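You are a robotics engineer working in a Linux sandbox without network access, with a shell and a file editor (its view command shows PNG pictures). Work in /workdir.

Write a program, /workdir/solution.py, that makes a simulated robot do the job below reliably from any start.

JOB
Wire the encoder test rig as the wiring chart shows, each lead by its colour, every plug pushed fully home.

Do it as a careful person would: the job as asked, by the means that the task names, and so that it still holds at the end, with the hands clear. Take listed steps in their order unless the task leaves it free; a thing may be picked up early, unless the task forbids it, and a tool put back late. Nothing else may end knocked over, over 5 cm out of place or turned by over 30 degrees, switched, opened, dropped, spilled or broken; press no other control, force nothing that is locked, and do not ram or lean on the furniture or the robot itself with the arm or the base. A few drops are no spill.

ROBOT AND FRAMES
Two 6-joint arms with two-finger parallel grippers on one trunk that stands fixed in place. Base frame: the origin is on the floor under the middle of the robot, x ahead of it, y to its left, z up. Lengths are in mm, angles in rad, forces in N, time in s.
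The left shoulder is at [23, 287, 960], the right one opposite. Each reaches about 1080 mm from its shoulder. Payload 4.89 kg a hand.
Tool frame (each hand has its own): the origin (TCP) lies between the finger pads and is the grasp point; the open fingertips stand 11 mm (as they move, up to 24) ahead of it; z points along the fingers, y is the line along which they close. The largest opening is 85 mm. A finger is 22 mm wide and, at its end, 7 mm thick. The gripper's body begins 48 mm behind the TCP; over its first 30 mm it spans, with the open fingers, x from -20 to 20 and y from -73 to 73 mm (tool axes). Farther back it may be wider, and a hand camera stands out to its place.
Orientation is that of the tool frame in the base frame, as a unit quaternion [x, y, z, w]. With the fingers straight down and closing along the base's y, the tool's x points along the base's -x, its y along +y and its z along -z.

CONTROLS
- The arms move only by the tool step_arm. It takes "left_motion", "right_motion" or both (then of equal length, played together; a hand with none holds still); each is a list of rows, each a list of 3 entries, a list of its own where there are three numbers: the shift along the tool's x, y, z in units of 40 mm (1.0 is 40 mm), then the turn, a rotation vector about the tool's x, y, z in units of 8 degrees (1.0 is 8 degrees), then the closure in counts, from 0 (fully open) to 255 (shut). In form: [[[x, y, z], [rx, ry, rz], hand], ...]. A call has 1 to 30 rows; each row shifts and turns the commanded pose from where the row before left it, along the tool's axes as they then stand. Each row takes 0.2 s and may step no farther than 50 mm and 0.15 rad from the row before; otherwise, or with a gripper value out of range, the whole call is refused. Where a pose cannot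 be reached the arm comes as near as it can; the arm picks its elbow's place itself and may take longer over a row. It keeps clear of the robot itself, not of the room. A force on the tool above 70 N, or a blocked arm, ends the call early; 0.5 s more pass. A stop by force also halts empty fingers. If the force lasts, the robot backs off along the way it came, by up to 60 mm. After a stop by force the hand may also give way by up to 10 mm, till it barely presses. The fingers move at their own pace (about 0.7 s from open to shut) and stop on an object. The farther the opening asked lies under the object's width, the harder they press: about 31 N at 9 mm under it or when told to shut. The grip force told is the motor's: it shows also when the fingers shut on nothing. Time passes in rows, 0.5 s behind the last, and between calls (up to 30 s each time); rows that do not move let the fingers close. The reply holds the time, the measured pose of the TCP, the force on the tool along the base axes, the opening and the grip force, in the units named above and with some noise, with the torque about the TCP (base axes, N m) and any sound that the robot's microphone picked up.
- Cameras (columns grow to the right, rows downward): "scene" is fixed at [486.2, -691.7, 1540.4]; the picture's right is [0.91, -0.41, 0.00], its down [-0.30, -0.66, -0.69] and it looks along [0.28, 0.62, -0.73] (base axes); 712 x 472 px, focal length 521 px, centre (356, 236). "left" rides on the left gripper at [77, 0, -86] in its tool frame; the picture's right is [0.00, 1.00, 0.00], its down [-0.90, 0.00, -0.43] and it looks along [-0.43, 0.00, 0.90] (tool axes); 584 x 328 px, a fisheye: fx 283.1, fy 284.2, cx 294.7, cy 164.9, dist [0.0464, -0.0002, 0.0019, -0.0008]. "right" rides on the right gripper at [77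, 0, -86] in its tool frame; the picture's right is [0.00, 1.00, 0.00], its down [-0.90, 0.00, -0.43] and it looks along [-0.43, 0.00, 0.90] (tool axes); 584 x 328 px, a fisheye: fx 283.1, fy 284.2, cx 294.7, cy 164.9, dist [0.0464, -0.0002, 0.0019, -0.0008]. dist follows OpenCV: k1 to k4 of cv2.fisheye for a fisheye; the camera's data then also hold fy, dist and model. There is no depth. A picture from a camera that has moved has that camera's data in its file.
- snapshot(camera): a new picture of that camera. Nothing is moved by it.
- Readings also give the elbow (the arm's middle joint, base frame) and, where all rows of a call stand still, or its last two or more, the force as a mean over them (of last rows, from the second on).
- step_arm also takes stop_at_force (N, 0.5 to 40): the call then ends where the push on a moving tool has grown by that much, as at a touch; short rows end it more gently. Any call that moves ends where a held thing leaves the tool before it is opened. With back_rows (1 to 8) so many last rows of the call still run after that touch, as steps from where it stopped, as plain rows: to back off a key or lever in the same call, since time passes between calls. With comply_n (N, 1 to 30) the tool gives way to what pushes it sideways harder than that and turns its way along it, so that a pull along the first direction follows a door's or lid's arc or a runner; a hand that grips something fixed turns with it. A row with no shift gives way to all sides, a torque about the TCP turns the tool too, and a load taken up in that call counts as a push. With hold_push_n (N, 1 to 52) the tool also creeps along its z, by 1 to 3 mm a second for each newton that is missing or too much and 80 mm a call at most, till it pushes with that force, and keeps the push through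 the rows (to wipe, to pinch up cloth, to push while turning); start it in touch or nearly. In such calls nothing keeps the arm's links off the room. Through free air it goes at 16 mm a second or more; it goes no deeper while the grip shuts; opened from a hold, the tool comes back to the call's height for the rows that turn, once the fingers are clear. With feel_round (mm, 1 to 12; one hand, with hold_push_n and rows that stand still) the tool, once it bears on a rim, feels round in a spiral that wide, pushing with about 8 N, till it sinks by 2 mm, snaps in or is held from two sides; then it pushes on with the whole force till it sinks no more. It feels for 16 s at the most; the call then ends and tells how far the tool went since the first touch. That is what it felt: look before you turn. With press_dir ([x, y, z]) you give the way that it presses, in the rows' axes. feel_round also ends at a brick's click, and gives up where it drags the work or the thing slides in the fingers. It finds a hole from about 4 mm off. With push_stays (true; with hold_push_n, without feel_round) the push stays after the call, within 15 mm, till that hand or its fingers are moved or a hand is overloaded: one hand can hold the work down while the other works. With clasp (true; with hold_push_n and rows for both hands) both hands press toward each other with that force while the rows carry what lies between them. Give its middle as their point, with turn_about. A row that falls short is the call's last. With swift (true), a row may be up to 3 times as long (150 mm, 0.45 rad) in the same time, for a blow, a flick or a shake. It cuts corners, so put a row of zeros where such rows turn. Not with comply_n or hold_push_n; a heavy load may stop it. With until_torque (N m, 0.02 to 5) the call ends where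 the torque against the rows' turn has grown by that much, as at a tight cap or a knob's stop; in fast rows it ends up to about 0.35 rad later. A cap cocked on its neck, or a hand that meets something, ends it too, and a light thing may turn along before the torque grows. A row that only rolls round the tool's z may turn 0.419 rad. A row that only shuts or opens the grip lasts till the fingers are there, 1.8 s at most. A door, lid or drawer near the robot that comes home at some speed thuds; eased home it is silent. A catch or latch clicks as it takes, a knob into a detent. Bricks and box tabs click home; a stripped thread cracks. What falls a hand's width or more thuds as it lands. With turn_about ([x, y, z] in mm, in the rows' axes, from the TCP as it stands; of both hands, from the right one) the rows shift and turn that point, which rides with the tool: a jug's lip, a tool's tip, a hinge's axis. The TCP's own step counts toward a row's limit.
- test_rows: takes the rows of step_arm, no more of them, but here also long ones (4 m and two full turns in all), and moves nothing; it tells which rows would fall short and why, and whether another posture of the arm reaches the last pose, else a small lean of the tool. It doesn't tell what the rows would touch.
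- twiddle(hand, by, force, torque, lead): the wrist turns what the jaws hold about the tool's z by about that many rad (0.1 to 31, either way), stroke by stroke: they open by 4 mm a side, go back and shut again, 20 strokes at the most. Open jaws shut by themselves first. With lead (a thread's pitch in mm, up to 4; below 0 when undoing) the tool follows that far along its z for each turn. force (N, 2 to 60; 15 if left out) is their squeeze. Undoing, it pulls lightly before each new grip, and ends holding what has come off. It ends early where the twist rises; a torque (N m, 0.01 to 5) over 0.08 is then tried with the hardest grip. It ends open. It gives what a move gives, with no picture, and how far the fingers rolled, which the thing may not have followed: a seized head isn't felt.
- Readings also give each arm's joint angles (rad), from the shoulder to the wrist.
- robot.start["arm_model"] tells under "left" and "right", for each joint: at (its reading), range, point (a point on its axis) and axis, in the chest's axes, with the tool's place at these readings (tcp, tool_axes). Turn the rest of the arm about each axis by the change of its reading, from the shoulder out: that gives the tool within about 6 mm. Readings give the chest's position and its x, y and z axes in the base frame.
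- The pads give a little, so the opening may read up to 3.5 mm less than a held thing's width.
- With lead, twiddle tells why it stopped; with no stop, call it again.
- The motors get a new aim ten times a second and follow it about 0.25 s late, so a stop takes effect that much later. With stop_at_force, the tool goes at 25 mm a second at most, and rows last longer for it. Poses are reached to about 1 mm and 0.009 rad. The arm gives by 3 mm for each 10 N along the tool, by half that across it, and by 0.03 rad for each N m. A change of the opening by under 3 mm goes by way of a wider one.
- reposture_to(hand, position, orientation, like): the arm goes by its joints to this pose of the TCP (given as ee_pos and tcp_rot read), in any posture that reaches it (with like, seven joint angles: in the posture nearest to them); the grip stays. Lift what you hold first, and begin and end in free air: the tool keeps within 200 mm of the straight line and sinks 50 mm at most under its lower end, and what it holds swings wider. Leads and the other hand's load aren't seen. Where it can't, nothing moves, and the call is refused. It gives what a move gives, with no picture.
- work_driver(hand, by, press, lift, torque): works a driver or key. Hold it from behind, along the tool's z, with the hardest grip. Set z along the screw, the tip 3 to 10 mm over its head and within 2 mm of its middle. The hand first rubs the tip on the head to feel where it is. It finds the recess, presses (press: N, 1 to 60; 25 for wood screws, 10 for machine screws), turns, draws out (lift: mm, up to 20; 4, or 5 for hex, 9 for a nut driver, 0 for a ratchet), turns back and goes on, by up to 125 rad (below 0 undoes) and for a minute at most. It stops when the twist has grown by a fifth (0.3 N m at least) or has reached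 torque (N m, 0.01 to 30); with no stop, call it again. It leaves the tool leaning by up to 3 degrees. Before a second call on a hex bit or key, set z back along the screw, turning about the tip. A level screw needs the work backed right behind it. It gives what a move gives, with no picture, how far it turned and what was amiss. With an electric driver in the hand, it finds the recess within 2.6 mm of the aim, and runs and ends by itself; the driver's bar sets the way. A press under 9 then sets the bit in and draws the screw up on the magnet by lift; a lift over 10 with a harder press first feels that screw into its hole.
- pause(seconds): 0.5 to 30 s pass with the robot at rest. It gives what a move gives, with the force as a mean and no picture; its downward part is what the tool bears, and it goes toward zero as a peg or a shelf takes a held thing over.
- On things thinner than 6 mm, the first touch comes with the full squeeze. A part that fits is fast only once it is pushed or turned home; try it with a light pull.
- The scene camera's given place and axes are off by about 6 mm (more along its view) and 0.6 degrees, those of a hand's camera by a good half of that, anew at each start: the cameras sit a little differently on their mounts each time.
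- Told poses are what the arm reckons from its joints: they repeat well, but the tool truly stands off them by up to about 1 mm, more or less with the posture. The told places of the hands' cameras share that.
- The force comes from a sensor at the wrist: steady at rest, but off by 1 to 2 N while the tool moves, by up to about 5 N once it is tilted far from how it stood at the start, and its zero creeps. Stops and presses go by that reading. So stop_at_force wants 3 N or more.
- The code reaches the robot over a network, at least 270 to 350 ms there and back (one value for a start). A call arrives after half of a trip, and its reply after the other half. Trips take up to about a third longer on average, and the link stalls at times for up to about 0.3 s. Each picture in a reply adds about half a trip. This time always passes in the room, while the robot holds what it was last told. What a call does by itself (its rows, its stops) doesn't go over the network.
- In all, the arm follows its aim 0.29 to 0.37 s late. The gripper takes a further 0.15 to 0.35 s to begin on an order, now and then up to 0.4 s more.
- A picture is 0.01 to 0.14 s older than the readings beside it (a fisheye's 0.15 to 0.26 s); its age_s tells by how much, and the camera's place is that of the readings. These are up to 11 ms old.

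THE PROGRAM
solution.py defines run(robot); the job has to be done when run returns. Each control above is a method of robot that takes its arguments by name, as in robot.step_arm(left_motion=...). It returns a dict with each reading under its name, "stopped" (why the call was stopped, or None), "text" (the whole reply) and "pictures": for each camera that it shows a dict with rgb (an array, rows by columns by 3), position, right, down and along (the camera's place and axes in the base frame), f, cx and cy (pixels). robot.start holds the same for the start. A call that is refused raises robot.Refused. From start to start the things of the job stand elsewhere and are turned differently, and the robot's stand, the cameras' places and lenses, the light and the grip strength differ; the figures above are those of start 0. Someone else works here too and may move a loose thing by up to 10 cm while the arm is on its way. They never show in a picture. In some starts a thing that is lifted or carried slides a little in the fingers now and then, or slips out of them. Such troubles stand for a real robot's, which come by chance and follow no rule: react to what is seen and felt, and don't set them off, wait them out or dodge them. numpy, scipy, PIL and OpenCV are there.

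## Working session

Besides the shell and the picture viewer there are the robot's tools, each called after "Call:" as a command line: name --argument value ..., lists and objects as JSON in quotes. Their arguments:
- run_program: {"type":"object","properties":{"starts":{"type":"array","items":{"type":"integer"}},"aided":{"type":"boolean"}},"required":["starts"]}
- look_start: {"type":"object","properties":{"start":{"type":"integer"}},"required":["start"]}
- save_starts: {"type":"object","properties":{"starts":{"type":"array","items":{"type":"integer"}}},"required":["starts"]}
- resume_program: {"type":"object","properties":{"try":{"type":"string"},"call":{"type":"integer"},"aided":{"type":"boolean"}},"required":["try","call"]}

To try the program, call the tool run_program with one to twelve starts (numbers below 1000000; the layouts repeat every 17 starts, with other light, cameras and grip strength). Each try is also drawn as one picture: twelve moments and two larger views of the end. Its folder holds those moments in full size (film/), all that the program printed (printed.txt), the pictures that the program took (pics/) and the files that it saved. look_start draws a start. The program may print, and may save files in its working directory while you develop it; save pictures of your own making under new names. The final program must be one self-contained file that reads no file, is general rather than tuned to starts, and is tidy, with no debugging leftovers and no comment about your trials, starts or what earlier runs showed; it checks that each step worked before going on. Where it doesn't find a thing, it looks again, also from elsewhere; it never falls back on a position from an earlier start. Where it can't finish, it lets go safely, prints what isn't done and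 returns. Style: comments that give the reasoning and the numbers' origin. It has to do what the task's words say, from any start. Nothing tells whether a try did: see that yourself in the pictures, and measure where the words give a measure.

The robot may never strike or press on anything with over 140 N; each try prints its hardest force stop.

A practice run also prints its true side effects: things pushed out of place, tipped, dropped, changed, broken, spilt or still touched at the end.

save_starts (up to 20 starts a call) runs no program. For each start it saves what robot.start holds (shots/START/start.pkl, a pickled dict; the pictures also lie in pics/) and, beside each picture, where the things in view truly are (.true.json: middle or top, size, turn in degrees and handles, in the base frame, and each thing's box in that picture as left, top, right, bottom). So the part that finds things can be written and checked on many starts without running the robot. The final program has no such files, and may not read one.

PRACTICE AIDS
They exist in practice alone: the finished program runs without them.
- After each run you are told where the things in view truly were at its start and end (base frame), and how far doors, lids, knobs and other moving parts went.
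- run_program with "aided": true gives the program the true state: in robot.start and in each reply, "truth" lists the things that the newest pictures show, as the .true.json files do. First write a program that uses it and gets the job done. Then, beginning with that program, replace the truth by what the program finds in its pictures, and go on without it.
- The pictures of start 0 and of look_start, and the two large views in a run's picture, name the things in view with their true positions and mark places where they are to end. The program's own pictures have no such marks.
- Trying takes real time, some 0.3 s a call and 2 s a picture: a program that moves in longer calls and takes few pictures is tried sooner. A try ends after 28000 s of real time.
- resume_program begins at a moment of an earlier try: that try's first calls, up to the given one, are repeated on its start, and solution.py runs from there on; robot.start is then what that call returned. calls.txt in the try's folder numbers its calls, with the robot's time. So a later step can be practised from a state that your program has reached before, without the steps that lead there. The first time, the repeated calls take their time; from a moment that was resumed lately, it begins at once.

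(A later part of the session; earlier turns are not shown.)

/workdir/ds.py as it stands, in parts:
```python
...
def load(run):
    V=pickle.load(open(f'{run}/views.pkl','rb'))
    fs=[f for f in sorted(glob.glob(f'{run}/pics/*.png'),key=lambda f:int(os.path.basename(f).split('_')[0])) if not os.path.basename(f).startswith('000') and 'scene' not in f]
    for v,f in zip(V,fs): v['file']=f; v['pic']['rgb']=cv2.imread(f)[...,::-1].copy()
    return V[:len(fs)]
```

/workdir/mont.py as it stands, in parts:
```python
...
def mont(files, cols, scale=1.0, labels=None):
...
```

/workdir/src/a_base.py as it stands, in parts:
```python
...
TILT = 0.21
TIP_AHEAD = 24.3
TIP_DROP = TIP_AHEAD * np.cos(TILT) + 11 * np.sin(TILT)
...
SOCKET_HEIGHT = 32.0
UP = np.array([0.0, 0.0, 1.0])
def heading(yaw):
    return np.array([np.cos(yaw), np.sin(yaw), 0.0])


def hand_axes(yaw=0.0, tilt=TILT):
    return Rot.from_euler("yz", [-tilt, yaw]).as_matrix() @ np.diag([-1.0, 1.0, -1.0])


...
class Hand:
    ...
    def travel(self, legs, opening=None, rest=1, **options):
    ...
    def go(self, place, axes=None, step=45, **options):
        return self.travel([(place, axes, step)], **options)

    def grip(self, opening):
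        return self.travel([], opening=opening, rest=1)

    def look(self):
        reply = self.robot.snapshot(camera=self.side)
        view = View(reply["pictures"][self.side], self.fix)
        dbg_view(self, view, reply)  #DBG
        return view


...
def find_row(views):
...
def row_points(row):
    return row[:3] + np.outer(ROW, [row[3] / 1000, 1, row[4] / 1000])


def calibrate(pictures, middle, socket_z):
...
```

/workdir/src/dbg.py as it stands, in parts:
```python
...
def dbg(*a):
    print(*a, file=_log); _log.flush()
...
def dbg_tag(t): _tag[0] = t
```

```bash
cd /workdir; cat src/dbg.py; cat src/e5.py; cat ds.py mont.py tops.py
```

```text
import pickle, time as _time
_log = open('log.txt', 'w')
_views = []
_t0 = _time.time()
np.set_printoptions(suppress=True, precision=2, linewidth=200)
def dbg(*a):
    print(*a, file=_log); _log.flush()
def dbg_view(hand, view, reply):
    view.truth = reply.get('truth')
    _views.append(dict(side=hand.side, fix=hand.fix.copy(), place=hand.place, axes=hand.axes, opening=hand.opening, truth=view.truth, tag=_tag[0],
                       table=getattr(hand, 'table', None), sockets=getattr(hand, 'sockets', None), pic={k: v for k, v in view.picture.items() if k != 'rgb'}))
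    pickle.dump(_views, open('views.pkl', 'wb'))
    dbg('  view', len(_views) - 1, _tag[0], 'real', round(_time.time() - _t0))
_tag = ['']
def dbg_tag(t): _tag[0] = t
WIRING = dict(red=(0, 2), yellow=(1, 5), black=(4, 6), green=(7, 11), blue=(8, 12), white=(9, 13))
def tplugs(view, colour):
    out = []
    for t in view.truth:
        if t['name'] == colour + ' test plug':
            yaw = (np.radians(t['yaw'] + 90) + np.pi) % (2 * np.pi) - np.pi
            out.append((np.array(t['centre']) - 3 * heading(yaw), yaw, t['tilt']))
    return out
def run(robot):
    H = {s: Hand(robot, s) for s in ('left', 'right')}
    vs = []
    for h in H.values():
        h.go([600, h.sign * 200, 1000], hand_axes(0, .35), rest=2); vs.append(h.look())
    mid = find_row(vs); X, Y, Z = mid
    cur = [None]
    def use(h):
        if cur[0] is not h:
            o = H['left' if h.side == 'right' else 'right']
            o.travel([(np.array([o.aim[0], o.aim[1], max(o.aim[2], 900)]), None, 45), (np.array([520, o.sign * 450, 1000.]), hand_axes(0, 0), 45)], rest=0)
            cur[0] = h
    for h in H.values():
        use(h); y = Y + h.sign * 130; pics = []
        for dx, dy, z, yaw, tilt in [(-150, 0, 130, 0, .3), (-70, h.sign * 80, 70, 0, TILT), (-70, -h.sign * 90, 70, 0, TILT), (-70, 0, 70, .7, TILT), (-70, 0, 70, -.7, TILT), (-90, 0, 80, 0, .7), (-80, 0, 80, 0, -.1)]:
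            h.go([X + dx, y + dy, Z + z], hand_axes(yaw, tilt), rest=2); pics.append(h.look().picture)
        spot = np.array([X - 22, Y + h.sign * 170, Z + 15])
        h.travel([(spot + [-10, 0, 60], hand_axes(), 45), (spot, None, 45)], opening=18, rest=2)
        h.go(spot - [0, 0, 40], step=3, stop_at_force=4)
        h.table = h.place[2] - TIP_DROP
        h.go(spot + [-20, 0, 70], rest=0)
        st = calibrate(pics, mid, (spot[1], h.table + SOCKET_HEIGHT))
        h.fix, h.sockets = st[:6], row_points(st[6:])
        dbg('table', h.table)
    def over(h, y, tag='top'):
        use(h); dbg_tag(tag)
        h.travel([(np.array([h.aim[0], h.aim[1], max(h.aim[2], h.table + 90)]), None, 45), (np.array([X - 170, y, h.table + 240]), hand_axes(0, -.12), 45)], opening=0, rest=2)
        return h.look()
    def pick(h, plug):
        c, yaw, _ = plug; R = hand_axes(yaw); u = heading(yaw)
        p = c - u * 4.5; p[2] = h.table + TIP_DROP
        h.travel([(p + 70 * UP, R, 45), (p + 14 * UP, R, 45)], opening=19, rest=1)
        h.go(p - 3 * UP, step=3, stop_at_force=4)
        dbg('touch', h.place[2] - p[2])
        if h.place[2] - p[2] > 1.2:
            h.go(h.aim + 60 * UP); return None
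        h.go(h.aim + 0.4 * UP, opening=0, rest=3)
        c = c.copy(); c[2] = h.table + 6
        off = h.axes.T @ (c - h.place); off[1] = 0
        return off
    def park(h, plug, x, y, yaw, lift):
        off = pick(h, plug)
        if off is None: return
        q = np.array([x, y, h.table + 7]) - hand_axes(yaw) @ off
        h.travel([(h.aim + lift * UP, None, 20), (q + lift * UP, hand_axes(yaw), 20), (q, None, 10)], rest=1)
        h.grip(19)
    def insert(h, plug, j):
        off = pick(h, plug)
        if off is None: return
        q = h.sockets[j] - hand_axes() @ off - [28, 0, 0]
        h.travel([(h.aim + 60 * UP, None, 20), (q + [-25, 0, 30], hand_axes(), 25), (q - [4, 0, 0], None, 12)], rest=1)
        r = h.travel([(q + [26, 0, 0], None, 3)], stop_at_force=13)
        dbg('depth', h.place - q, r.get('heard'))
        h.grip(18)
    def ends(v, c): return sorted(tplugs(v, c), key=lambda p: -p[0][1])
    for colour, side, out, turn, lift, first in [('white', 'right', 0, 0, 15, 0), ('yellow', 'left', 20, .5, 15, 1), ('black', 'right', 0, 0, 50, 0)]:
        h = H[side]; y0 = Y + dict(white=-190, yellow=280, black=-50)[colour]
        v = over(h, y0, colour + ' 0')
        for k in (0, 1):
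            e = ends(v, colour); dbg(colour, e)
            sg = 1 - 2 * k
            park(h, e[k], X - 200, e[k][0][1] + sg * out, sg * turn, lift)
            v = over(h, y0, colour + ' parked %d' % k)
        e = ends(v, colour); dbg(colour, e)
        if colour == 'black': break
        if colour == 'yellow':
            park(h, e[1], X - 205, Y + 80, -.6, 30); v = over(h, y0 - 80, colour + ' stepped'); e = ends(v, colour); dbg(colour, e); first = 0
        insert(h, e[first], WIRING[colour][first])
        v = over(h, y0 - 80 * (colour == 'yellow'), colour + ' one in'); dbg(colour, ends(v, colour))
import pickle,glob,cv2,numpy as np,os
def load(run):
    V=pickle.load(open(f'{run}/views.pkl','rb'))
    fs=[f for f in sorted(glob.glob(f'{run}/pics/*.png'),key=lambda f:int(os.path.basename(f).split('_')[0])) if not os.path.basename(f).startswith('000') and 'scene' not in f]
    for v,f in zip(V,fs): v['file']=f; v['pic']['rgb']=cv2.imread(f)[...,::-1].copy()
    return V[:len(fs)]
import cv2, numpy as np, sys
def mont(files, cols, scale=1.0, labels=None):
    ims=[cv2.imread(f) if isinstance(f,str) else f for f in files]
    ims=[cv2.resize(i,None,fx=scale,fy=scale,interpolation=cv2.INTER_CUBIC if scale>1 else cv2.INTER_AREA) for i in ims]
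    h=max(i.shape[0] for i in ims); w=max(i.shape[1] for i in ims)
    rows=(len(ims)+cols-1)//cols
    o=np.zeros((rows*h,cols*w,3),np.uint8)
    for k,i in enumerate(ims):
        r,c=divmod(k,cols); o[r*h:r*h+i.shape[0],c*w:c*w+i.shape[1]]=i
        cv2.putText(o,str(labels[k] if labels else k),(c*w+4,r*h+18),0,0.6,(0,0,255),2)
    return o
if __name__=='__main__':
    out,cols,scale=sys.argv[1],int(sys.argv[2]),float(sys.argv[3])
    import os
    cv2.imwrite(out,mont(sys.argv[4:],cols,scale,[os.path.basename(f)[:-4] for f in sys.argv[4:]]))
import ds,cv2,sys,numpy as np
from mont import mont
exec(open('src/a_base.py').read())
def topmap(v,X,Y,res=1.5):
    view=View(v['pic'],v['fix'])
    xs=np.arange(X+10,X-300,-res); ys=np.arange(Y+430,Y-430,-res)
    y,x=np.meshgrid(ys,xs)
    return view.sample(np.stack([x,y,0*x+746],-1))
if __name__=='__main__':
    V=ds.load(sys.argv[1]); S=V[-1]['sockets'].mean(0)
    idx=[i for i,v in enumerate(V) if v['tag']=='top' and V[i-1]['tag'].split(' ')[0] in('after','held','shut')]
    cv2.imwrite(sys.argv[2],mont([topmap(V[i],S[0],S[1])[...,::-1].copy() for i in idx],3,1,[f"{i} {V[i-1]['tag']}" for i in idx]))
```

```bash
cd /workdir; cat src/naive.py; ls runs/008_start15 runs/008_start15/pics | head -80; cat runs/008_start15/log.txt | tail -120
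```

```text
WIRING = dict(red=(0, 2), yellow=(1, 5), black=(4, 6), green=(7, 11), blue=(8, 12), white=(9, 13))
def tplugs(view, colour):
    out = []
    for t in view.truth:
        if t['name'] == colour + ' test plug':
            yaw = (np.radians(t['yaw'] + 90) + np.pi) % (2 * np.pi) - np.pi
            out.append((np.array(t['centre']) - 3 * heading(yaw), yaw, t['tilt']))
    return out
def run(robot):
    H = {s: Hand(robot, s) for s in ('left', 'right')}
    vs = []
    for h in H.values():
        h.go([600, h.sign * 200, 1000], hand_axes(0, .35), rest=2); vs.append(h.look())
    mid = find_row(vs); X, Y, Z = mid
    cur = [None]
    def use(h):
        if cur[0] is not h:
            o = H['left' if h.side == 'right' else 'right']
            o.travel([(np.array([o.aim[0], o.aim[1], max(o.aim[2], 900)]), None, 45), (np.array([520, o.sign * 450, 1000.]), hand_axes(0, 0), 45)], rest=0)
            cur[0] = h
    for h in H.values():
        use(h); y = Y + h.sign * 130; pics = []
        for dx, dy, z, yaw, tilt in [(-150, 0, 130, 0, .3), (-70, h.sign * 80, 70, 0, TILT), (-70, -h.sign * 90, 70, 0, TILT), (-70, 0, 70, .7, TILT), (-70, 0, 70, -.7, TILT), (-90, 0, 80, 0, .7), (-80, 0, 80, 0, -.1)]:
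            h.go([X + dx, y + dy, Z + z], hand_axes(yaw, tilt), rest=2); pics.append(h.look().picture)
        spot = np.array([X - 22, Y + h.sign * 170, Z + 15])
        h.travel([(spot + [-10, 0, 60], hand_axes(), 45), (spot, None, 45)], opening=18, rest=2)
        h.go(spot - [0, 0, 40], step=3, stop_at_force=4)
        h.table = h.place[2] - TIP_DROP
        h.go(spot + [-20, 0, 70], rest=0)
        st = calibrate(pics, mid, (spot[1], h.table + SOCKET_HEIGHT))
        h.fix, h.sockets = st[:6], row_points(st[6:])
        dbg('table', h.table)
    known = {}
    def over(h, y):
        use(h); dbg_tag('top')
        h.go([X - 110, y, h.table + 200], hand_axes(0, 0), opening=85, rest=2)
        v = h.look()
        for c in WIRING:
            p = tplugs(v, c)
            if len(p) == 2 or c not in known: known[c] = p
        return v
    over(H['right'], Y - 330); over(H['right'], min(Y - 100, 0)); over(H['left'], max(Y + 100, 0)); over(H['left'], Y + 330)
    for colour in ORDER:
        socks = list(WIRING[colour])
        for n in range(2):
            for attempt in range(2):
                free = [p for p in known[colour] if p[0][2] < 765]
                if not free: break
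                free.sort(key=lambda p: -p[0][1])
                if len(socks) == 2:
                    k = 0 if np.mean([p[0][1] for p in free]) < np.mean(Y + ROW[socks]) else -1
                else: k = 0
                plug, j = free[k], socks[k]
                h = H['left' if plug[0][1] + Y + ROW[j] > 0 else 'right']
                v = over(h, plug[0][1])
                plug = min(tplugs(v, colour), key=lambda p: np.linalg.norm(p[0] - plug[0]))
                c, yaw, _ = plug
                dbg('== ', colour, SOCKETS[j], h.side, plug)
                if abs(yaw) > 1.9 or c[0] > X - 30 - 45 * abs(np.sin(yaw)): dbg('SKIP'); break
                R = hand_axes(yaw); u = heading(yaw)
                p = c - u * 4.5; p[2] = h.table + TIP_DROP
                dbg_tag('steep ' + colour)
                h.go(p + u * 35 + 75 * UP, hand_axes(yaw, 0), rest=2); h.look()
                dbg_tag('pre ' + colour)
                h.go(p + 22 * UP, R, opening=19, rest=2); v = h.look()
                c, yaw2, _ = min(tplugs(v, colour), key=lambda p: np.linalg.norm(p[0] - c))
                if np.linalg.norm((c - u * 4.5 - p)[:2]) > 3: dbg('MOVED'); known[colour] = tplugs(v, colour); continue
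                h.go(p - 3 * UP, step=3, stop_at_force=4)
                dbg('touch', h.place[2] - p[2])
                h.go(h.aim + 0.4 * UP, opening=0, rest=3)
                c[2] = h.table + 6
                off = h.axes.T @ (c - h.place); off[1] = 0
                dbg_tag('shut ' + colour); h.look()
                if not 11 < h.opening < 13:
                    dbg('BADGRIP'); h.grip(19); h.go(h.aim + 60 * UP); known[colour] = tplugs(over(h, c[1]), colour); continue
                q = h.sockets[j] - hand_axes() @ off - [28, 0, 0]
                h.travel([(h.aim + 45 * UP, None, 20), (q + [-25, 0, 25], hand_axes(), 25)], rest=2)
                dbg_tag('held ' + colour); v = h.look()
                t = min(tplugs(v, colour), key=lambda p: np.linalg.norm(p[0] - h.place))
                dbg('inhand', off, h.axes.T @ (t[0] - h.place), t[1:])
                if h.opening < 10:
                    dbg('LOST'); known[colour] = tplugs(over(h, h.place[1]), colour); continue
                h.go(q - [4, 0, 0], step=10, rest=1)
                q = q - (h.place - h.aim) * [0, 1, 1] * 0.5
                r = h.travel([(q - [2, 0, 0], None, 3), (q + [26, 0, 0], None, 3)], stop_at_force=13)
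                dbg('depth', h.place - q, r.get('heard'))
                h.grip(18)
                h.go(h.aim + [-6, 0, 45], rest=2); dbg_tag('after ' + colour); v = h.look()
                dbg('after', tplugs(v, colour))
                ok = any(p[0][2] > 765 and abs(p[0][1] - h.sockets[j][1]) < 5 for p in tplugs(v, colour))
                over(h, h.place[1])
                if ok: socks.remove(j); break
    over(H['right'], Y - 150); over(H['left'], Y + 150)
    h = H['left']; h.go([520, 450, 1000], hand_axes(0, 0))
ORDER = ['white', 'blue', 'black', 'green', 'red', 'yellow']
runs/008_start15:
calls.txt
film
film.png
log.txt
pics
printed.txt
solution.py
views.pkl

runs/008_start15/pics:
000_left.json
000_left.png
000_right.json
000_right.png
000_scene.json
000_scene.png
002_left.json
002_left.png
004_right.json
004_right.png
008_left.json
008_left.png
011_left.json
011_left.png
013_left.json
013_left.png
016_left.json
016_left.png
018_left.json
018_left.png
021_left.json
021_left.png
023_left.json
023_left.png
031_right.json
031_right.png
034_right.json
034_right.png
036_right.json
036_right.png
039_right.json
039_right.png
041_right.json
041_right.png
044_right.json
044_right.png
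046_right.json
046_right.png
053_right.json
053_right.png
062_right.json
062_right.png
071_right.json
071_right.png
082_right.json
082_right.png
086_left.json
086_left.png
094_left.json
094_left.png
103_left.json
103_left.png
112_left.json
112_left.png
121_left.json
121_left.png
125_right.json
125_right.png
133_right.json
133_right.png
139_right.json
139_right.png
  view 8  real 46
  go l [868.  84. 783.] err [ 0.2  0.1 -0.8] rot [ 2. -0. -2.] F [ 1.16 -0.29 -0.3 ] open 18.4 t 31.9  
  go l [868.   84.  765.7] err [ 0.  -0.1  0. ] rot [ 0.  2. -2.] F [ 0.6 -0.8  1.2] open 18.4 t 34.4 stopped in row 8 (left hand): the force on the tool changed by as much as was asked; the commanded pose now lies on the row's line, as far along as th 
  go l [848.  84. 853.] err [ 0.2 -0.5 -0.1] rot [ 0. -0. -2.] F [ 0.7 -0.2  0. ] open 18.4 t 35.8  
calib [  0.22   1.23  -6.23  -4.97  -0.16   3.04 890.02 -88.58 771.09  -1.25   3.16] 61 0.12
table 739.6407898738961
  go l [ 520.  450. 1000.] err [-1.1  0.  -0.1] rot [-4. -6. -4.] F [ 0.6 -0.1  0.3] open 18.4 t 39.7  
  go r [ 740. -216.  898.] err [-0.8  0.3 -0.3] rot [ 2. -1. -2.] F [1.1  0.76 0.18] open 85.1 t 42.7  
  view 9  real 62
  go r [ 820. -296.  838.] err [-0.5  0.2 -0.6] rot [-0.  2.  2.] F [ 0.8   0.32 -0.27] open 85.1 t 45.2  
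  view 10  real 66
  go r [ 820. -126.  838.] err [-1.1  0.6 -0.3] rot [-0.  2.  2.] F [0.38 0.94 0.01] open 85.1 t 47.9  
  view 11  real 70
  go r [ 820. -216.  838.] err [-0.7  0.  -0.1] rot [-2.  6.  0.] F [ 0.05  0.68 -0.29] open 85.1 t 51.0  
  view 12  real 76
  go r [ 820. -216.  838.] err [-0.8  0.1 -0.3] rot [-5.  1.  6.] F [0.6  0.29 0.11] open 85.1 t 55.1  
  view 13  real 82
  go r [ 800. -216.  848.] err [-1.3 -0.2 -0.2] rot [2. 2. 1.] F [0.69 1.11 0.23] open 85.1 t 58.4  
  view 14  real 87
  go r [ 810. -216.  848.] err [-0.5 -0.1 -0.1] rot [2. 0. 2.] F [-0.39  0.06 -0.08] open 85.1 t 61.6  
  view 15  real 92
  go r [ 868. -256.  783.] err [-0.7  0.6 -0.2] rot [-0.  4.  2.] F [0.48 0.43 0.18] open 18.4 t 64.5  
  go r [ 868.  -256.   765.8] err [-1.   0.4  0. ] rot [-0.  6.  2.] F [0.2 0.8 0.9] open 18.4 t 67.0 stopped in row 8 (right hand): the force on the tool changed by as much as was asked; the commanded pose now lies on the row's line, as far along as t 
  go r [ 848. -256.  853.] err [-0.8  0.3 -0.6] rot [-0.  2.  2.] F [ 0.5  0.8 -0.5] open 18.4 t 68.4  
calib [  1.58  -0.1   -3.03   1.09   1.29  -6.92 890.68 -85.5  771.79   0.96   0.29] 66 0.11
table 739.740789873896
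  go r [ 720.  -276.   979.7] err [-0.8 -0.5  0.3] rot [-2.  0.  4.] F [-0.75  0.04  0.07] open 0.0 t 71.6  
  view 16 white 0 real 104
white [(array([ 840.24, -244.83,  746.  ]), np.float64(-0.4014257279586957), 90), (array([ 808.24, -321.83,  746.  ]), np.float64(-0.4014257279586957), 90)]
  go r [ 836.1 -243.1  779.8] err [-0.7  0.5  0.2] rot [2. 3. 3.] F [0.6 0.6 0.1] open 18.8 t 74.7  
  go r [ 836.1 -243.1  765.7] err [-0.5  0.3  0. ] rot [2. 3. 3.] F [0.  0.6 1.2] open 18.8 t 77.0 stopped in row 7 (right hand): the force on the tool changed by as much as was asked; the commanded pose now lies on the row's line, as far along as t 
touch -0.09999999999990905
  go r [ 836.1 -243.1  766.1] err [-0.5  0.3 -0.3] rot [2. 3. 3.] F [0.34 0.89 0.67] open 12.3 t 79.2  
  go r [ 684.9 -244.8  766.8] err [-0.5 -0.2  0.9] rot [4. 2. 0.] F [0.4 0.7 0.3] open 12.3 t 82.5  
  go r [ 684.9 -244.8  766.8] err [-0.5 -0.1  0.9] rot [4. 2. 0.] F [0.45 0.62 0.19] open 18.8 t 84.1  
  go r [ 720.  -276.   979.7] err [0.4 0.  0.6] rot [2. 2. 4.] F [-0.61  0.02  0.39] open 0.0 t 86.7  
  view 17 white parked 0 real 127
white [(array([ 693.05, -242.52,  746.  ]), np.float64(0.17453292519943275), 90), (array([ 791.02, -316.37,  746.  ]), np.float64(0.12217304763960302), 90)]
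  go r [ 786.6 -316.9  779.8] err [-0.2  0.1  0.1] rot [1. 3. 5.] F [0.5 0.7 0.5] open 18.8 t 89.6  
  go r [ 786.6 -316.9  765.8] err [-0.2  0.3  0. ] rot [1. 3. 5.] F [0.6 0.6 0.9] open 18.8 t 92.0 stopped in row 7 (right hand): the force on the tool changed by as much as was asked; the commanded pose now lies on the row's line, as far along as t 
touch 0.0
  go r [ 786.6 -316.9  766.2] err [-0.2  0.4 -0.2] rot [1. 3. 5.] F [0.33 0.45 0.75] open 12.3 t 94.4  
  go r [ 685.3 -316.4  767. ] err [-0.4  0.3 -0.2] rot [6. 8. 5.] F [0.5 0.6 0.3] open 12.3 t 97.3  
  go r [ 685.3 -316.4  767. ] err [-0.4  0.3 -0.2] rot [6. 8. 5.] F [0.34 0.75 0.16] open 18.8 t 98.9  
  go r [ 720.  -276.   979.7] err [ 0.3 -0.4  0.1] rot [-2.  8.  4.] F [-0.54  0.43  0.41] open 0.0 t 101.5  
  view 18 white parked 1 real 149
white [(array([ 698.13, -233.88,  746.  ]), np.float64(0.2967059728390362), 90), (array([ 690.  , -316.16,  746.  ]), np.float64(0.05235987755982974), 90)]
  go r [ 693.8 -235.2  779.8] err [-0.3 -0.2 -0.4] rot [-2.  3.  4.] F [0.4 0.8 0.2] open 18.8 t 104.4  
  go r [ 693.8 -235.2  765.7] err [-0.7  0.1  0. ] rot [-2.  3.  4.] F [1.  1.2 0.8] open 18.8 t 106.8 stopped in row 7 (right hand): the force on the tool changed by as much as was asked; the commanded pose now lies on the row's line, as far along as t 
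touch -0.09999999999990905
  go r [ 693.8 -235.2  766.1] err [-0.7  0.1 -0.2] rot [-2.  3.  4.] F [0.24 0.91 0.81] open 12.3 t 109.0  
  go r [ 853.4 -181.5  791.9] err [-0.6  0.3 -0. ] rot [-0.  2.  4.] F [ 0.2  0.6 -0.1] open 12.3 t 112.8  
  go r [ 857.3 -181.5  791.9] err [ 0.  -0.2 -0.4] rot [-4. 12.  2.] F [-0.4 -0.4  0.2] open 12.3 t 114.5 stopped in row 5 (right hand): the force on the tool changed by as much as was asked; the commanded pose now lies on the row's line, as far along as t 
depth [-0.05 -0.2  -0.4 ] None
  go r [ 857.3 -181.5  791.9] err [-0.3  0.6 -0.1] rot [2. 2. 0.] F [0.13 0.15 0.33] open 18.1 t 116.2  
  go r [ 720.  -276.   979.7] err [0.9 0.3 0.2] rot [0. 4. 2.] F [-0.94  0.04  0.1 ] open 0.0 t 118.7  
  view 19 white one in real 178
white [(array([ 859.06, -188.43,  747.  ]), np.float64(-0.1919862177193763), 88), (array([ 706.97, -325.18,  746.  ]), np.float64(-1.2217304763960306), 90)]
  go r [ 520. -450. 1000.] err [ 1.2 -0.4  0.8] rot [-2.  0.  4.] F [ 0.5  0.6 -0.3] open 0.0 t 121.6  
  go l [720.  194.  979.6] err [-1.7 -1.1 -0.1] rot [ 2.  0. -4.] F [ 0.13 -0.29  0.47] open 0.0 t 125.2  
  view 20 yellow 0 real 187
yellow [(array([756.  , 277.84, 746.  ]), np.float64(0.05235987755982974), 90), (array([761.  , 193.84, 746.  ]), np.float64(0.05235987755982974), 90)]
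  go l [751.5 277.6 779.7] err [-0.4 -0.8  0.7] rot [-1. -2. -8.] F [ 1.3 -0.1  0.2] open 18.8 t 128.1  
  go l [751.5 277.6 765.8] err [-0.4 -0.8  0. ] rot [-1. -1. -8.] F [-0.1  0.4  0.9] open 18.8 t 130.4 stopped in row 7 (left hand): the force on the tool changed by as much as was asked; the commanded pose now lies on the row's line, as far along as th 
touch 0.09999999999990905
  go l [751.5 277.6 766.2] err [-0.3 -0.8 -0.2] rot [-1. -1. -8.] F [0.1  0.44 0.18] open 12.3 t 133.2  
  go l [685.8 295.5 767. ] err [-0.9 -0.4 -0.1] rot [-2. -5. -9.] F [0.6 0.7 0.3] open 12.3 t 135.8  
  go l [685.8 295.5 767. ] err [-0.8 -0.4 -0.1] rot [-2. -5. -9.] F [0.49 0.84 0.12] open 18.8 t 137.4  
  go l [720.  194.  979.6] err [-2.4 -1.1 -0.5] rot [-2. -4. -8.] F [-0.73 -0.31  0.53] open 0.0 t 140.2  
  view 21 yellow parked 0 real 208
yellow [(array([690.35, 297.59, 746.  ]), np.float64(0.48869219055841207), 90), (array([761.01, 193.79, 746.  ]), np.float64(0.06981317007977328), 90)]
  go l [756.5 193.5 779.7] err [-1.2 -0.8 -0.2] rot [ -2.  -1. -10.] F [ 0.8  0.1 -0.1] open 18.8 t 143.0  
  go l [756.5 193.5 765.5] err [-0.8 -0.6  0. ] rot [ -2.  -1. -10.] F [ 0.9 -0.5  1.3] open 18.8 t 145.3 stopped in row 7 (left hand): the force on the tool changed by as much as was asked; the commanded pose now lies on the row's line, as far along as th 
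touch -0.20000000000004547
  go l [756.5 193.5 765.9] err [-0.9 -0.6 -0.2] rot [ -2.  -1. -10.] F [0.46 0.18 0.43] open 12.3 t 147.5  
  go l [685.2 176.4 766.7] err [-1.5  0.2  0.4] rot [-1.  1. -8.] F [1.1 0.  0.2] open 12.3 t 150.3  
  go l [685.2 176.4 766.7] err [-1.5  0.2  0.4] rot [-1.  1. -8.] F [0.75 0.05 0.3 ] open 18.8 t 151.9  
  go l [720.  194.  979.6] err [-1.5  0.   0.2] rot [-4. -2. -8.] F [-0.88  0.04  0.48] open 0.0 t 154.7  
  view 22 yellow parked 1 real 229
yellow [(array([690.2 , 298.92, 746.  ]), np.float64(0.36651914291880905), 90), (array([690.15, 172.93, 746.  ]), np.float64(-0.3141592653589793), 90)]
  go l [685.9 174.3 779.7] err [-0.8  0.1  0.5] rot [-2. -1. -9.] F [ 0.3 -0.2  0.5] open 18.8 t 157.6  
  go l [685.9 174.3 765.8] err [-0.9 -0.3  0. ] rot [-2. -1. -9.] F [ 0.2 -0.5  0.9] open 18.8 t 159.9 stopped in row 7 (left hand): the force on the tool changed by as much as was asked; the commanded pose now lies on the row's line, as far along as th 
touch 0.09999999999990905
  go l [685.9 174.3 766.2] err [-0.9 -0.2 -0.3] rot [-2. -1. -9.] F [ 0.33 -0.18  0.89] open 12.3 t 162.1  
  go l [680.7  -3.1 766.9] err [-2.8  0.5  0.5] rot [-7.  0. -9.] F [ 0.5 -0.4  0.4] open 12.3 t 166.1  
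  go l [680.7  -3.1 766.9] err [-2.9  0.4  0.6] rot [ 1. -0. -8.] F [ 0.45 -0.13 -0.1 ] open 19.2 t 167.7  
  go l [720.  114.  979.6] err [-2.3  0.3  0.5] rot [-2. -2. -6.] F [-0.52  0.    0.17] open 0.0 t 170.7  
  view 23 yellow stepped real 254
yellow [(array([685.41, 278.46, 746.  ]), np.float64(1.0122909661567112), 90), (array([681.74,  -5.03, 747.  ]), np.float64(-0.715584993317675), 88)]
  go l [683.  274.6 779.7] err [-0.5  0.5  0.1] rot [-1.  4. -9.] F [-0.4  0.3 -0.1] open 18.8 t 174.5  
  go l [683.  274.6 765.7] err [-0.1  0.3  0. ] rot [-1.  4. -9.] F [-0.1  0.2  1.4] open 18.8 t 176.8 stopped in row 7 (left hand): the force on the tool changed by as much as was asked; the commanded pose now lies on the row's line, as far along as th 
touch 0.0
  go l [683.  274.6 766.1] err [-0.1  0.3 -0.2] rot [-2.  1. -9.] F [ 0.09 -0.17  0.82] open 12.3 t 179.2  
  go l [853.3 153.4 792.1] err [-1.  -0.9  0.1] rot [ -3.   6. -10.] F [ 0.3 -0.2 -0.1] open 12.3 t 183.4  
  go l [871.7 153.4 792.1] err [ 0.   0.2 -0.4] rot [ 2.  8. -4.] F [-0.1  2.2 -0.6] open 12.3 t 186.2 stopped in row 10 (left hand): the force on the tool changed by as much as was asked; the commanded pose now lies on the row's line, as far along as t snap
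depth [14.37  0.18 -0.41] snap
  go l [871.7 153.4 792.1] err [ 0.2 -1.5 -0.2] rot [ -1.  -0. -10.] F [ 0.05  0.7  -0.48] open 18.1 t 187.8  
  go l [720.  114.  979.6] err [0.4 0.6 0.3] rot [ -3.   0. -10.] F [-0.8  -0.04  0.42] open 0.0 t 190.4  
  view 24 yellow one in real 289
yellow [(array([875., 154., 772.]), np.float64(0.0), 90), (array([684.17,  -4.12, 747.  ]), np.float64(-1.2915436464758039), 85)]
  go l [ 520.  450. 1000.] err [2.8 2.3 0.2] rot [ -8.   0. -12.] F [ 0.   0.8 -0.4] open 0.0 t 193.9  
  go r [ 720.  -136.   979.7] err [-0.1  0.4 -1.7] rot [-4.  0.  4.] F [0.09 0.17 0.38] open 0.0 t 197.3  
  view 25 black 0 real 301
black [(array([841.01, -88.74, 746.  ]), np.float64(-0.08726646259971638), 90), (array([ 833. , -170.9,  746. ]), np.float64(-0.03490658503988664), 90)]
  go r [836.5 -88.3 779.8] err [-0.3 -0.1 -1.8] rot [-3.  4.  2.] F [0.  0.4 0.1] open 18.8 t 200.4  
  go r [836.5 -88.3 765.8] err [-0.4 -0.3  0. ] rot [-3.  4.  2.] F [0.3 0.5 1.6] open 18.8 t 202.5 stopped in row 7 (right hand): the force on the tool changed by as much as was asked; the commanded pose now lies on the row's line, as far along as t 
touch 0.0
  go r [836.5 -88.3 766.2] err [-0.5 -0.2 -0.3] rot [-3.  4.  2.] F [0.2  0.85 0.74] open 12.3 t 204.9  
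  go r [684.9 -88.7 766.9] err [-0.1 -0.6  0.1] rot [-2.  4.  4.] F [0.  0.7 0.5] open 12.3 t 209.5  
  go r [684.9 -88.7 766.9] err [-0.1 -0.6  0.1] rot [-2.  4.  4.] F [0.07 0.77 0.54] open 19.2 t 211.3  
  go r [ 720.  -136.   979.7] err [ 1.7 -0.6  0.3] rot [-4.  6.  4.] F [-0.69 -0.16  0.59] open 0.0 t 213.9  
  view 26 black parked 0 real 331
black [(array([695.06, -87.57, 746.  ]), np.float64(0.1919862177193763), 90), (array([ 832.02, -170.69,  746.  ]), np.float64(-0.10471975511965992), 90)]
  go r [ 827.5 -170.2  779.8] err [ 0.4 -0.3 -0.3] rot [1. 5. 4.] F [0.6 0.4 0.7] open 18.8 t 217.0  
  go r [ 827.5 -170.2  770.6] err [0.5 0.  0. ] rot [-1.  6.  4.] F [0.2 0.1 1.4] open 18.8 t 219.0 stopped in row 6 (right hand): the force on the tool changed by as much as was asked; the commanded pose now lies on the row's line, as far along as t 
touch 4.800000000000068
  go r [ 827.5 -170.2  830.6] err [ 0.4  0.  -0.3] rot [1. 5. 4.] F [ 0.4  0.5 -0.2] open 18.8 t 220.6  
  go r [ 720.  -136.   979.7] err [ 1.2  0.2 -0. ] rot [-8.  4.  4.] F [-0.86 -0.29  0.24] open 0.0 t 223.8  
  view 27 black parked 1 real 345
black [(array([703.33, -72.36, 746.  ]), np.float64(0.47123889803846897), 90), (array([ 832.02, -170.69,  746.  ]), np.float64(-0.10471975511965992), 90)]
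```

View /workdir/start0/pics/000_scene.png

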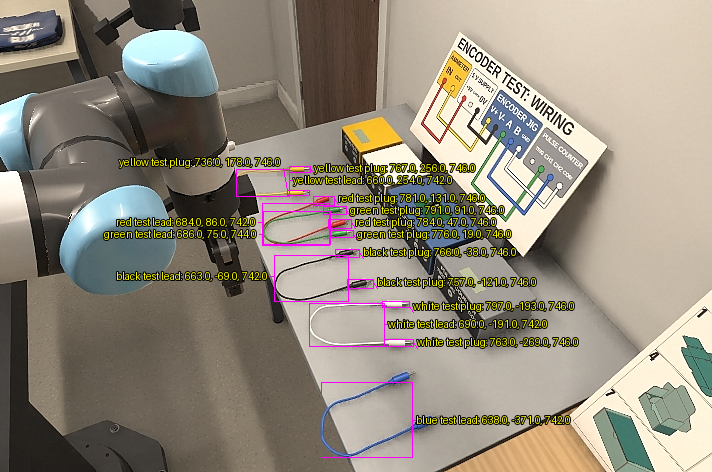

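```bash
cd /workdir; cat > t6.py <<'E'
import ds,cv2,sys
from mont import mont
V=ds.load('runs/007_start1')
print([(i,v['tag']) for i,v in enumerate(V)])
idx=[i for i,v in enumerate(V) if v['tag'].split(' ')[0] in('steep','pre','shut','held','after')][:10]
cv2.imwrite('v/a.png',mont([V[i]['file'] for i in idx],2,1.3,[f"{i} {V[i]['tag']}" for i in idx]))
E
python3 t6.py
```

```text
[(0, ''), (1, ''), (2, ''), (3, ''), (4, ''), (5, ''), (6, ''), (7, ''), (8, ''), (9, ''), (10, ''), (11, ''), (12, ''), (13, ''), (14, ''), (15, ''), (16, 'top'), (17, 'top'), (18, 'top'), (19, 'top'), (20, 'top'), (21, 'steep white'), (22, 'pre white'), (23, 'shut white'), (24, 'held white'), (25, 'after white'), (26, 'top'), (27, 'top'), (28, 'steep white'), (29, 'pre white'), (30, 'shut white'), (31, 'held white'), (32, 'after white'), (33, 'top'), (34, 'top'), (35, 'steep black'), (36, 'pre black'), (37, 'shut black'), (38, 'held black'), (39, 'after black'), (40, 'top'), (41, 'top'), (42, 'top'), (43, 'steep green'), (44, 'pre green'), (45, 'shut green'), (46, 'held green'), (47, 'after green'), (48, 'top'), (49, 'top'), (50, 'steep green'), (51, 'pre green'), (52, 'shut green'), (53, 'held green'), (54, 'after green'), (55, 'top'), (56, 'top'), (57, 'top'), (58, 'steep red'), (59, 'pre red'), (60, 'shut red'), (61, 'held red'), (62, 'after red'), (63, 'top'), (64, 'top'), (65, 'steep red'), (66, 'pre red'), (67, 'shut red'), (68, 'held red'), (69, 'after red'), (70, 'top'), (71, 'top'), (72, 'steep yellow'), (73, 'pre yellow'), (74, 'shut yellow'), (75, 'held yellow'), (76, 'top'), (77, 'top'), (78, 'steep yellow'), (79, 'pre yellow'), (80, 'shut yellow'), (81, 'top'), (82, 'top'), (83, 'steep yellow'), (84, 'pre yellow'), (85, 'shut yellow'), (86, 'top'), (87, 'top'), (88, 'steep yellow'),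 (89, 'pre yellow'), (90, 'shut yellow'), (91, 'top'), (92, 'top'), (93, 'top')]
```

View /workdir/v/a.png

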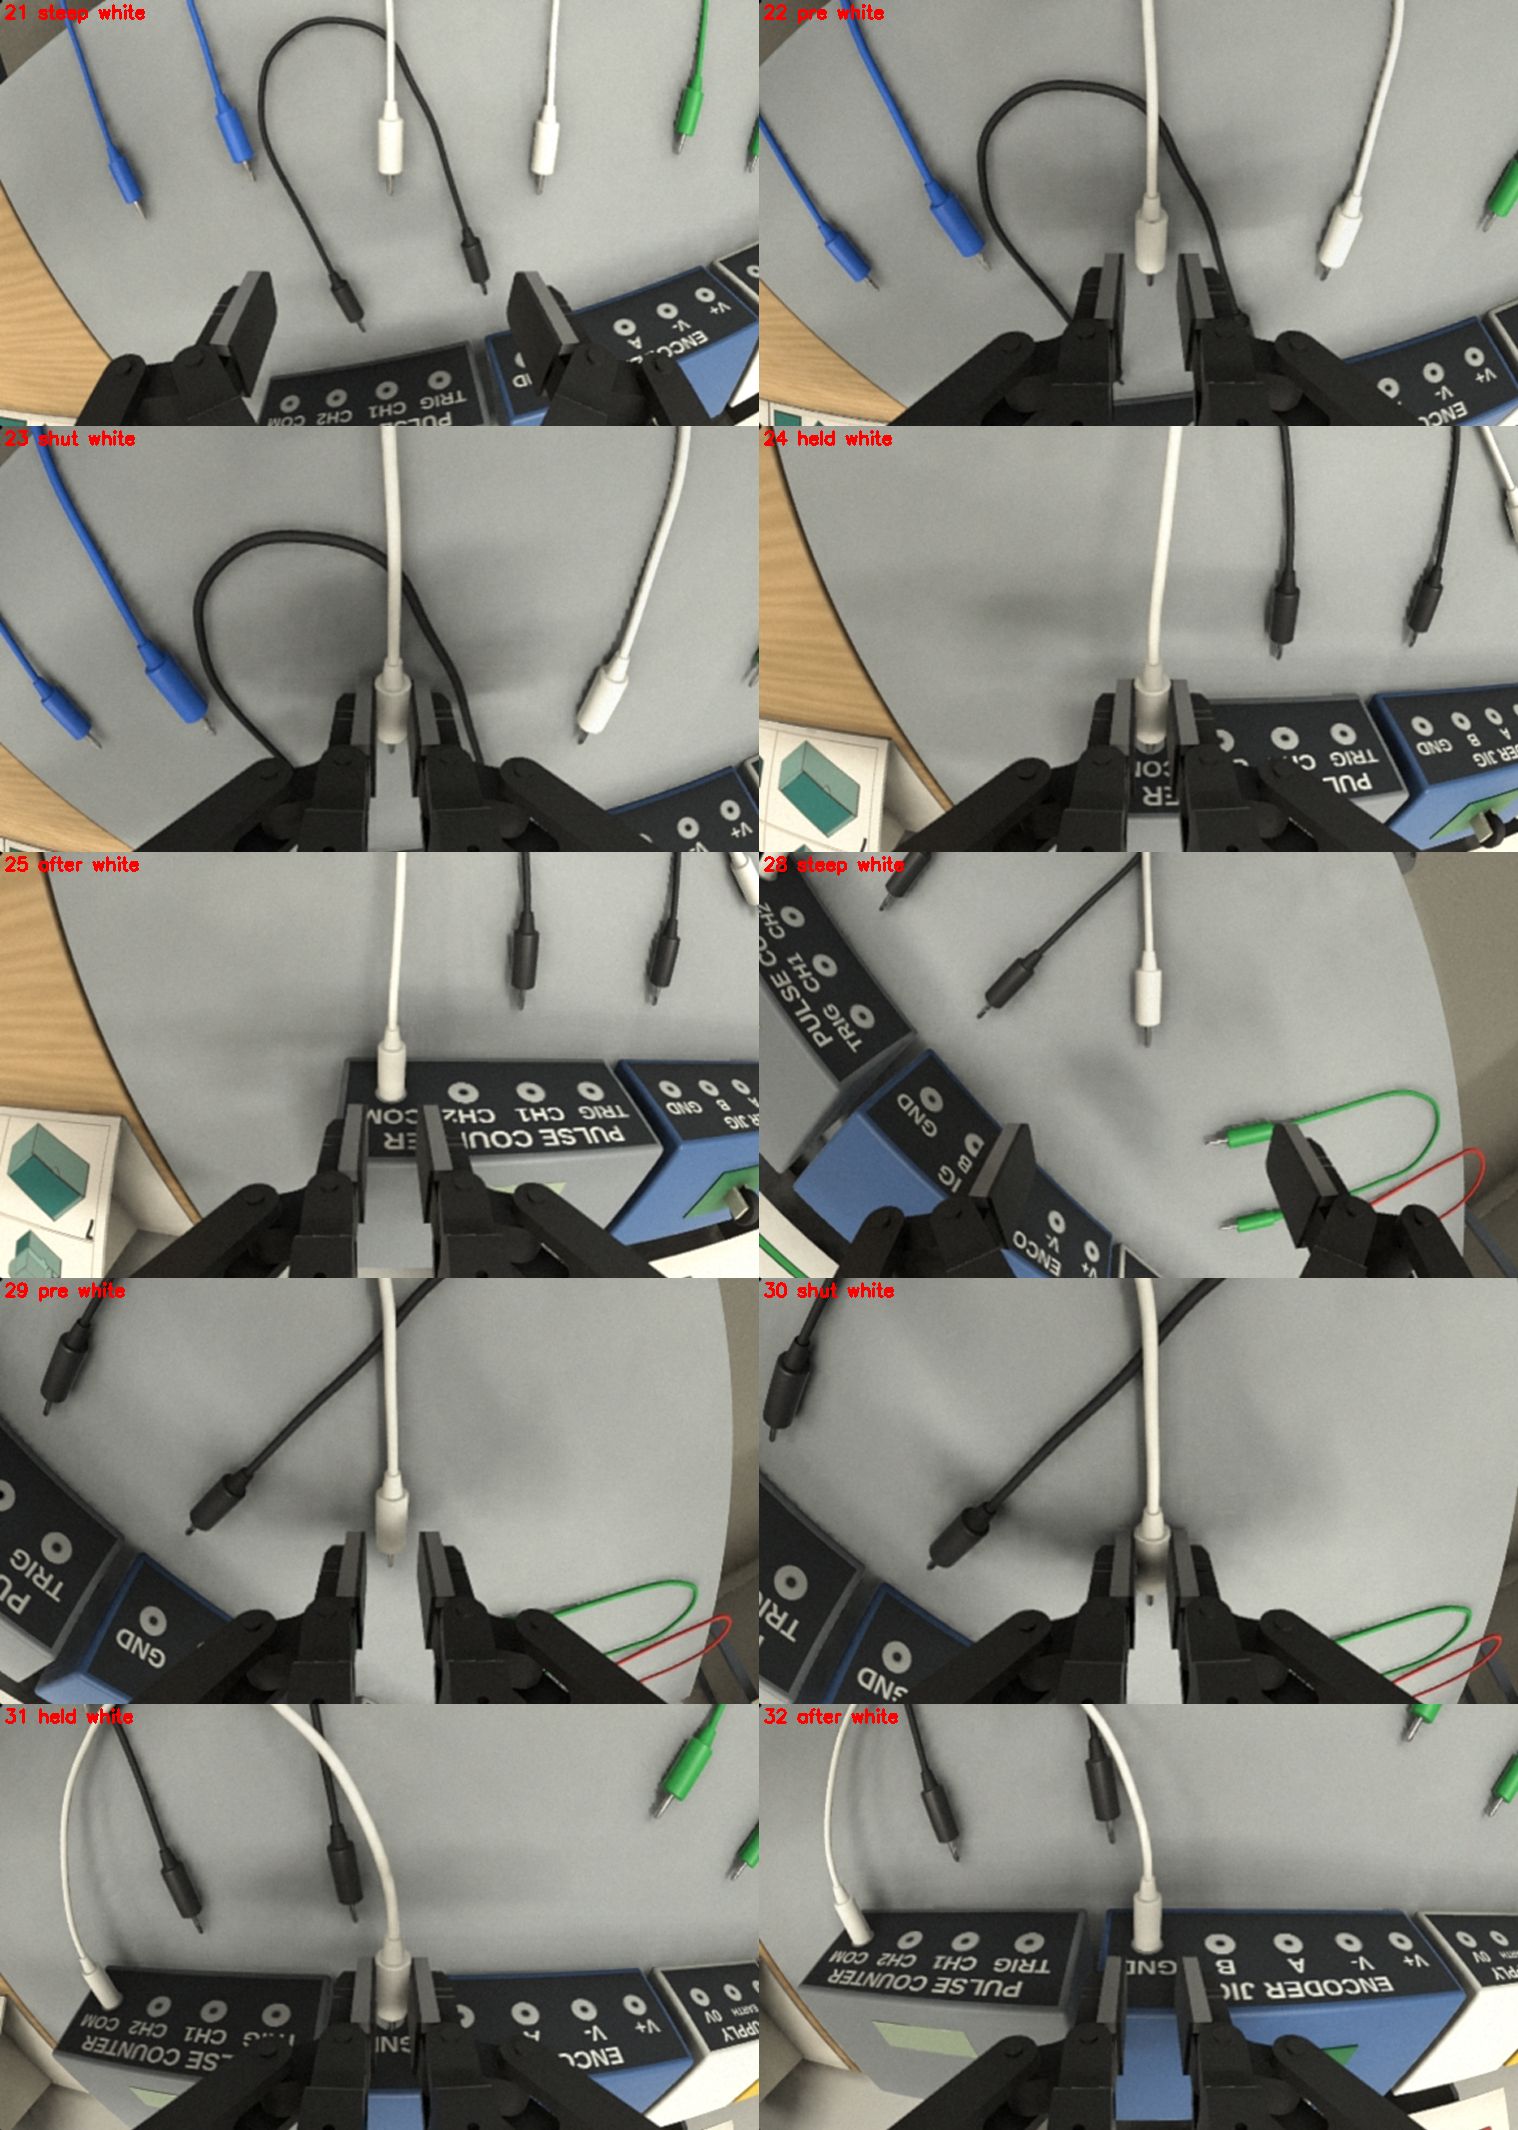

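```bash
cd /workdir; cat > src/e7.py <<'E'
def tplugs(view, colour):
    out = []
    for t in view.truth:
        if t['name'] == colour + ' test plug':
            yaw = (np.radians(t['yaw'] + 90) + np.pi) % (2 * np.pi) - np.pi
            out.append((np.array(t['centre']) - 3 * heading(yaw), yaw, t['tilt']))
    return out
def run(robot):
    H = {s: Hand(robot, s) for s in ('left', 'right')}
    vs = []
    for h in H.values():
        h.go([600, h.sign * 200, 1000], hand_axes(0, .35), rest=2); vs.append(h.look())
    mid = find_row(vs); X, Y, Z = mid
    cur = [None]
    def use(h):
        if cur[0] is not h:
            o = H['left' if h.side == 'right' else 'right']
            o.travel([(np.array([o.aim[0], o.aim[1], max(o.aim[2], 900)]), None, 45), (np.array([520, o.sign * 450, 1000.]), hand_axes(0, 0), 45)], rest=0)
            cur[0] = h
    for h in H.values():
        use(h); y = Y + h.sign * 130; pics = []
        dbg_tag('cal')
        for dx, dy, z, yaw, tilt in [(-150, 0, 130, 0, .3), (-70, h.sign * 80, 70, 0, TILT), (-70, -h.sign * 90, 70, 0, TILT), (-70, 0, 70, .7, TILT), (-70, 0, 70, -.7, TILT), (-90, 0, 80, 0, .7), (-80, 0, 80, 0, -.1)]:
            h.go([X + dx, y + dy, Z + z], hand_axes(yaw, tilt), rest=2); pics.append(h.look().picture)
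        spot = np.array([X - 22, Y + h.sign * 170, Z + 15])
        h.travel([(spot + [-10, 0, 60], hand_axes(), 45), (spot, None, 45)], opening=13, rest=2)
        h.go(spot - [0, 0, 40], step=3, stop_at_force=4)
        h.table = h.place[2] - TIP_DROP
        st = calibrate(pics, mid, (spot[1], h.table + SOCKET_HEIGHT))
        h.fix, h.sockets = st[:6], row_points(st[6:])
        dbg('table', h.table)
        h.go(spot + [-20, 0, 70], rest=0)
        dbg_tag('gap'); h.go([X - 160, y, h.table + 120], hand_axes(0, 0), rest=2); h.look()
        if h.side == 'left':
            dbg_tag('chart'); h.go([X - 90, Y + 30, 1000], hand_axes(0, .9), opening=85, rest=2); h.look()
        seen = []
        for dy in (60, 280):
            dbg_tag('top'); h.go([X - 150, Y + h.sign * dy, h.table + 230], hand_axes(0, -.12), opening=85, rest=2); v = h.look()
            for c in ('red', 'yellow', 'white', 'black', 'green'):
                for p in tplugs(v, c):
                    if h.sign * (p[0][1] - Y) > 0 and not any(np.linalg.norm(p[0] - q[1][0]) < 5 for q in seen): seen.append((c, p))
        seen.sort(key=lambda s: -abs(s[1][0][1] - Y))
        for c, (ctr, yaw, _) in seen:
            if c in ('red', 'yellow') and seen.index((c, (ctr, yaw, _))) % 2: continue
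            u = heading(yaw); p = ctr - 4.5 * u; p[2] = h.table + TIP_DROP
            dbg_tag('near ' + c); h.go(p + 45 * UP + 8 * u, hand_axes(yaw), opening=19, rest=2); h.look()
        if h.side == 'right':
            for goal, yaw in [([X - 30, 400, 790], 0), ([X - 200, -100, 790], 2.9), ([X - 200, -100, 790], -2.9), ([X - 200, -100, 790], 1)]:
                turn = Rot.from_matrix(h.aim_axes.T @ hand_axes(yaw)).as_rotvec()
                r = robot.test_rows(right_motion=[[(h.aim_axes.T @ (goal - h.aim) / 40).tolist(), (np.degrees(turn) / 8).tolist(), 100]])
                dbg('TEST', {k: v for k, v in r.items() if k != 'truth'})
    # cable pinch
    h = H['right']
    dbg_tag('top'); h.go([X - 150, Y - 150, h.table + 230], hand_axes(0, -.12), opening=85, rest=2); v = h.look()
    for c in ('white', 'black'):
        for ctr, yaw, _ in tplugs(v, c)[:2]:
            u = heading(yaw); p = ctr - 42 * u; p[2] = h.table + TIP_AHEAD
            R = hand_axes(yaw, 0)
            h.travel([(p + 70 * UP, R, 45), (p + 14 * UP, R, 45)], opening=14, rest=1)
            h.go(p - 3 * UP, step=3, stop_at_force=4)
            dbg('touch', c, h.place[2] - p[2])
            if h.place[2] - p[2] < 1.2:
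                h.go(h.aim + 0.6 * UP, opening=0, rest=3)
                dbg_tag('pinch ' + c); h.look()
                h.travel([(h.aim + 8 * UP, None, 10), (np.array([X - 250, p[1], p[2] + 8]), None, 15), (np.array([X - 250, p[1], p[2] + 3]), None, 15)])
                h.look()
                h.grip(14)
            h.go(h.aim + 60 * UP, rest=0)
            dbg_tag('top'); h.go([X - 150, Y - 150, h.table + 230], hand_axes(0, -.12), opening=85, rest=2); v = h.look()
            break
E
sed -i 's/            if c in (.red., .yellow.) and seen.index.*$//' src/e7.py
cat src/a_base.py src/dbg.py src/e7.py > solution.py; python3 -m py_compile solution.py
```

```text
(no output)
```

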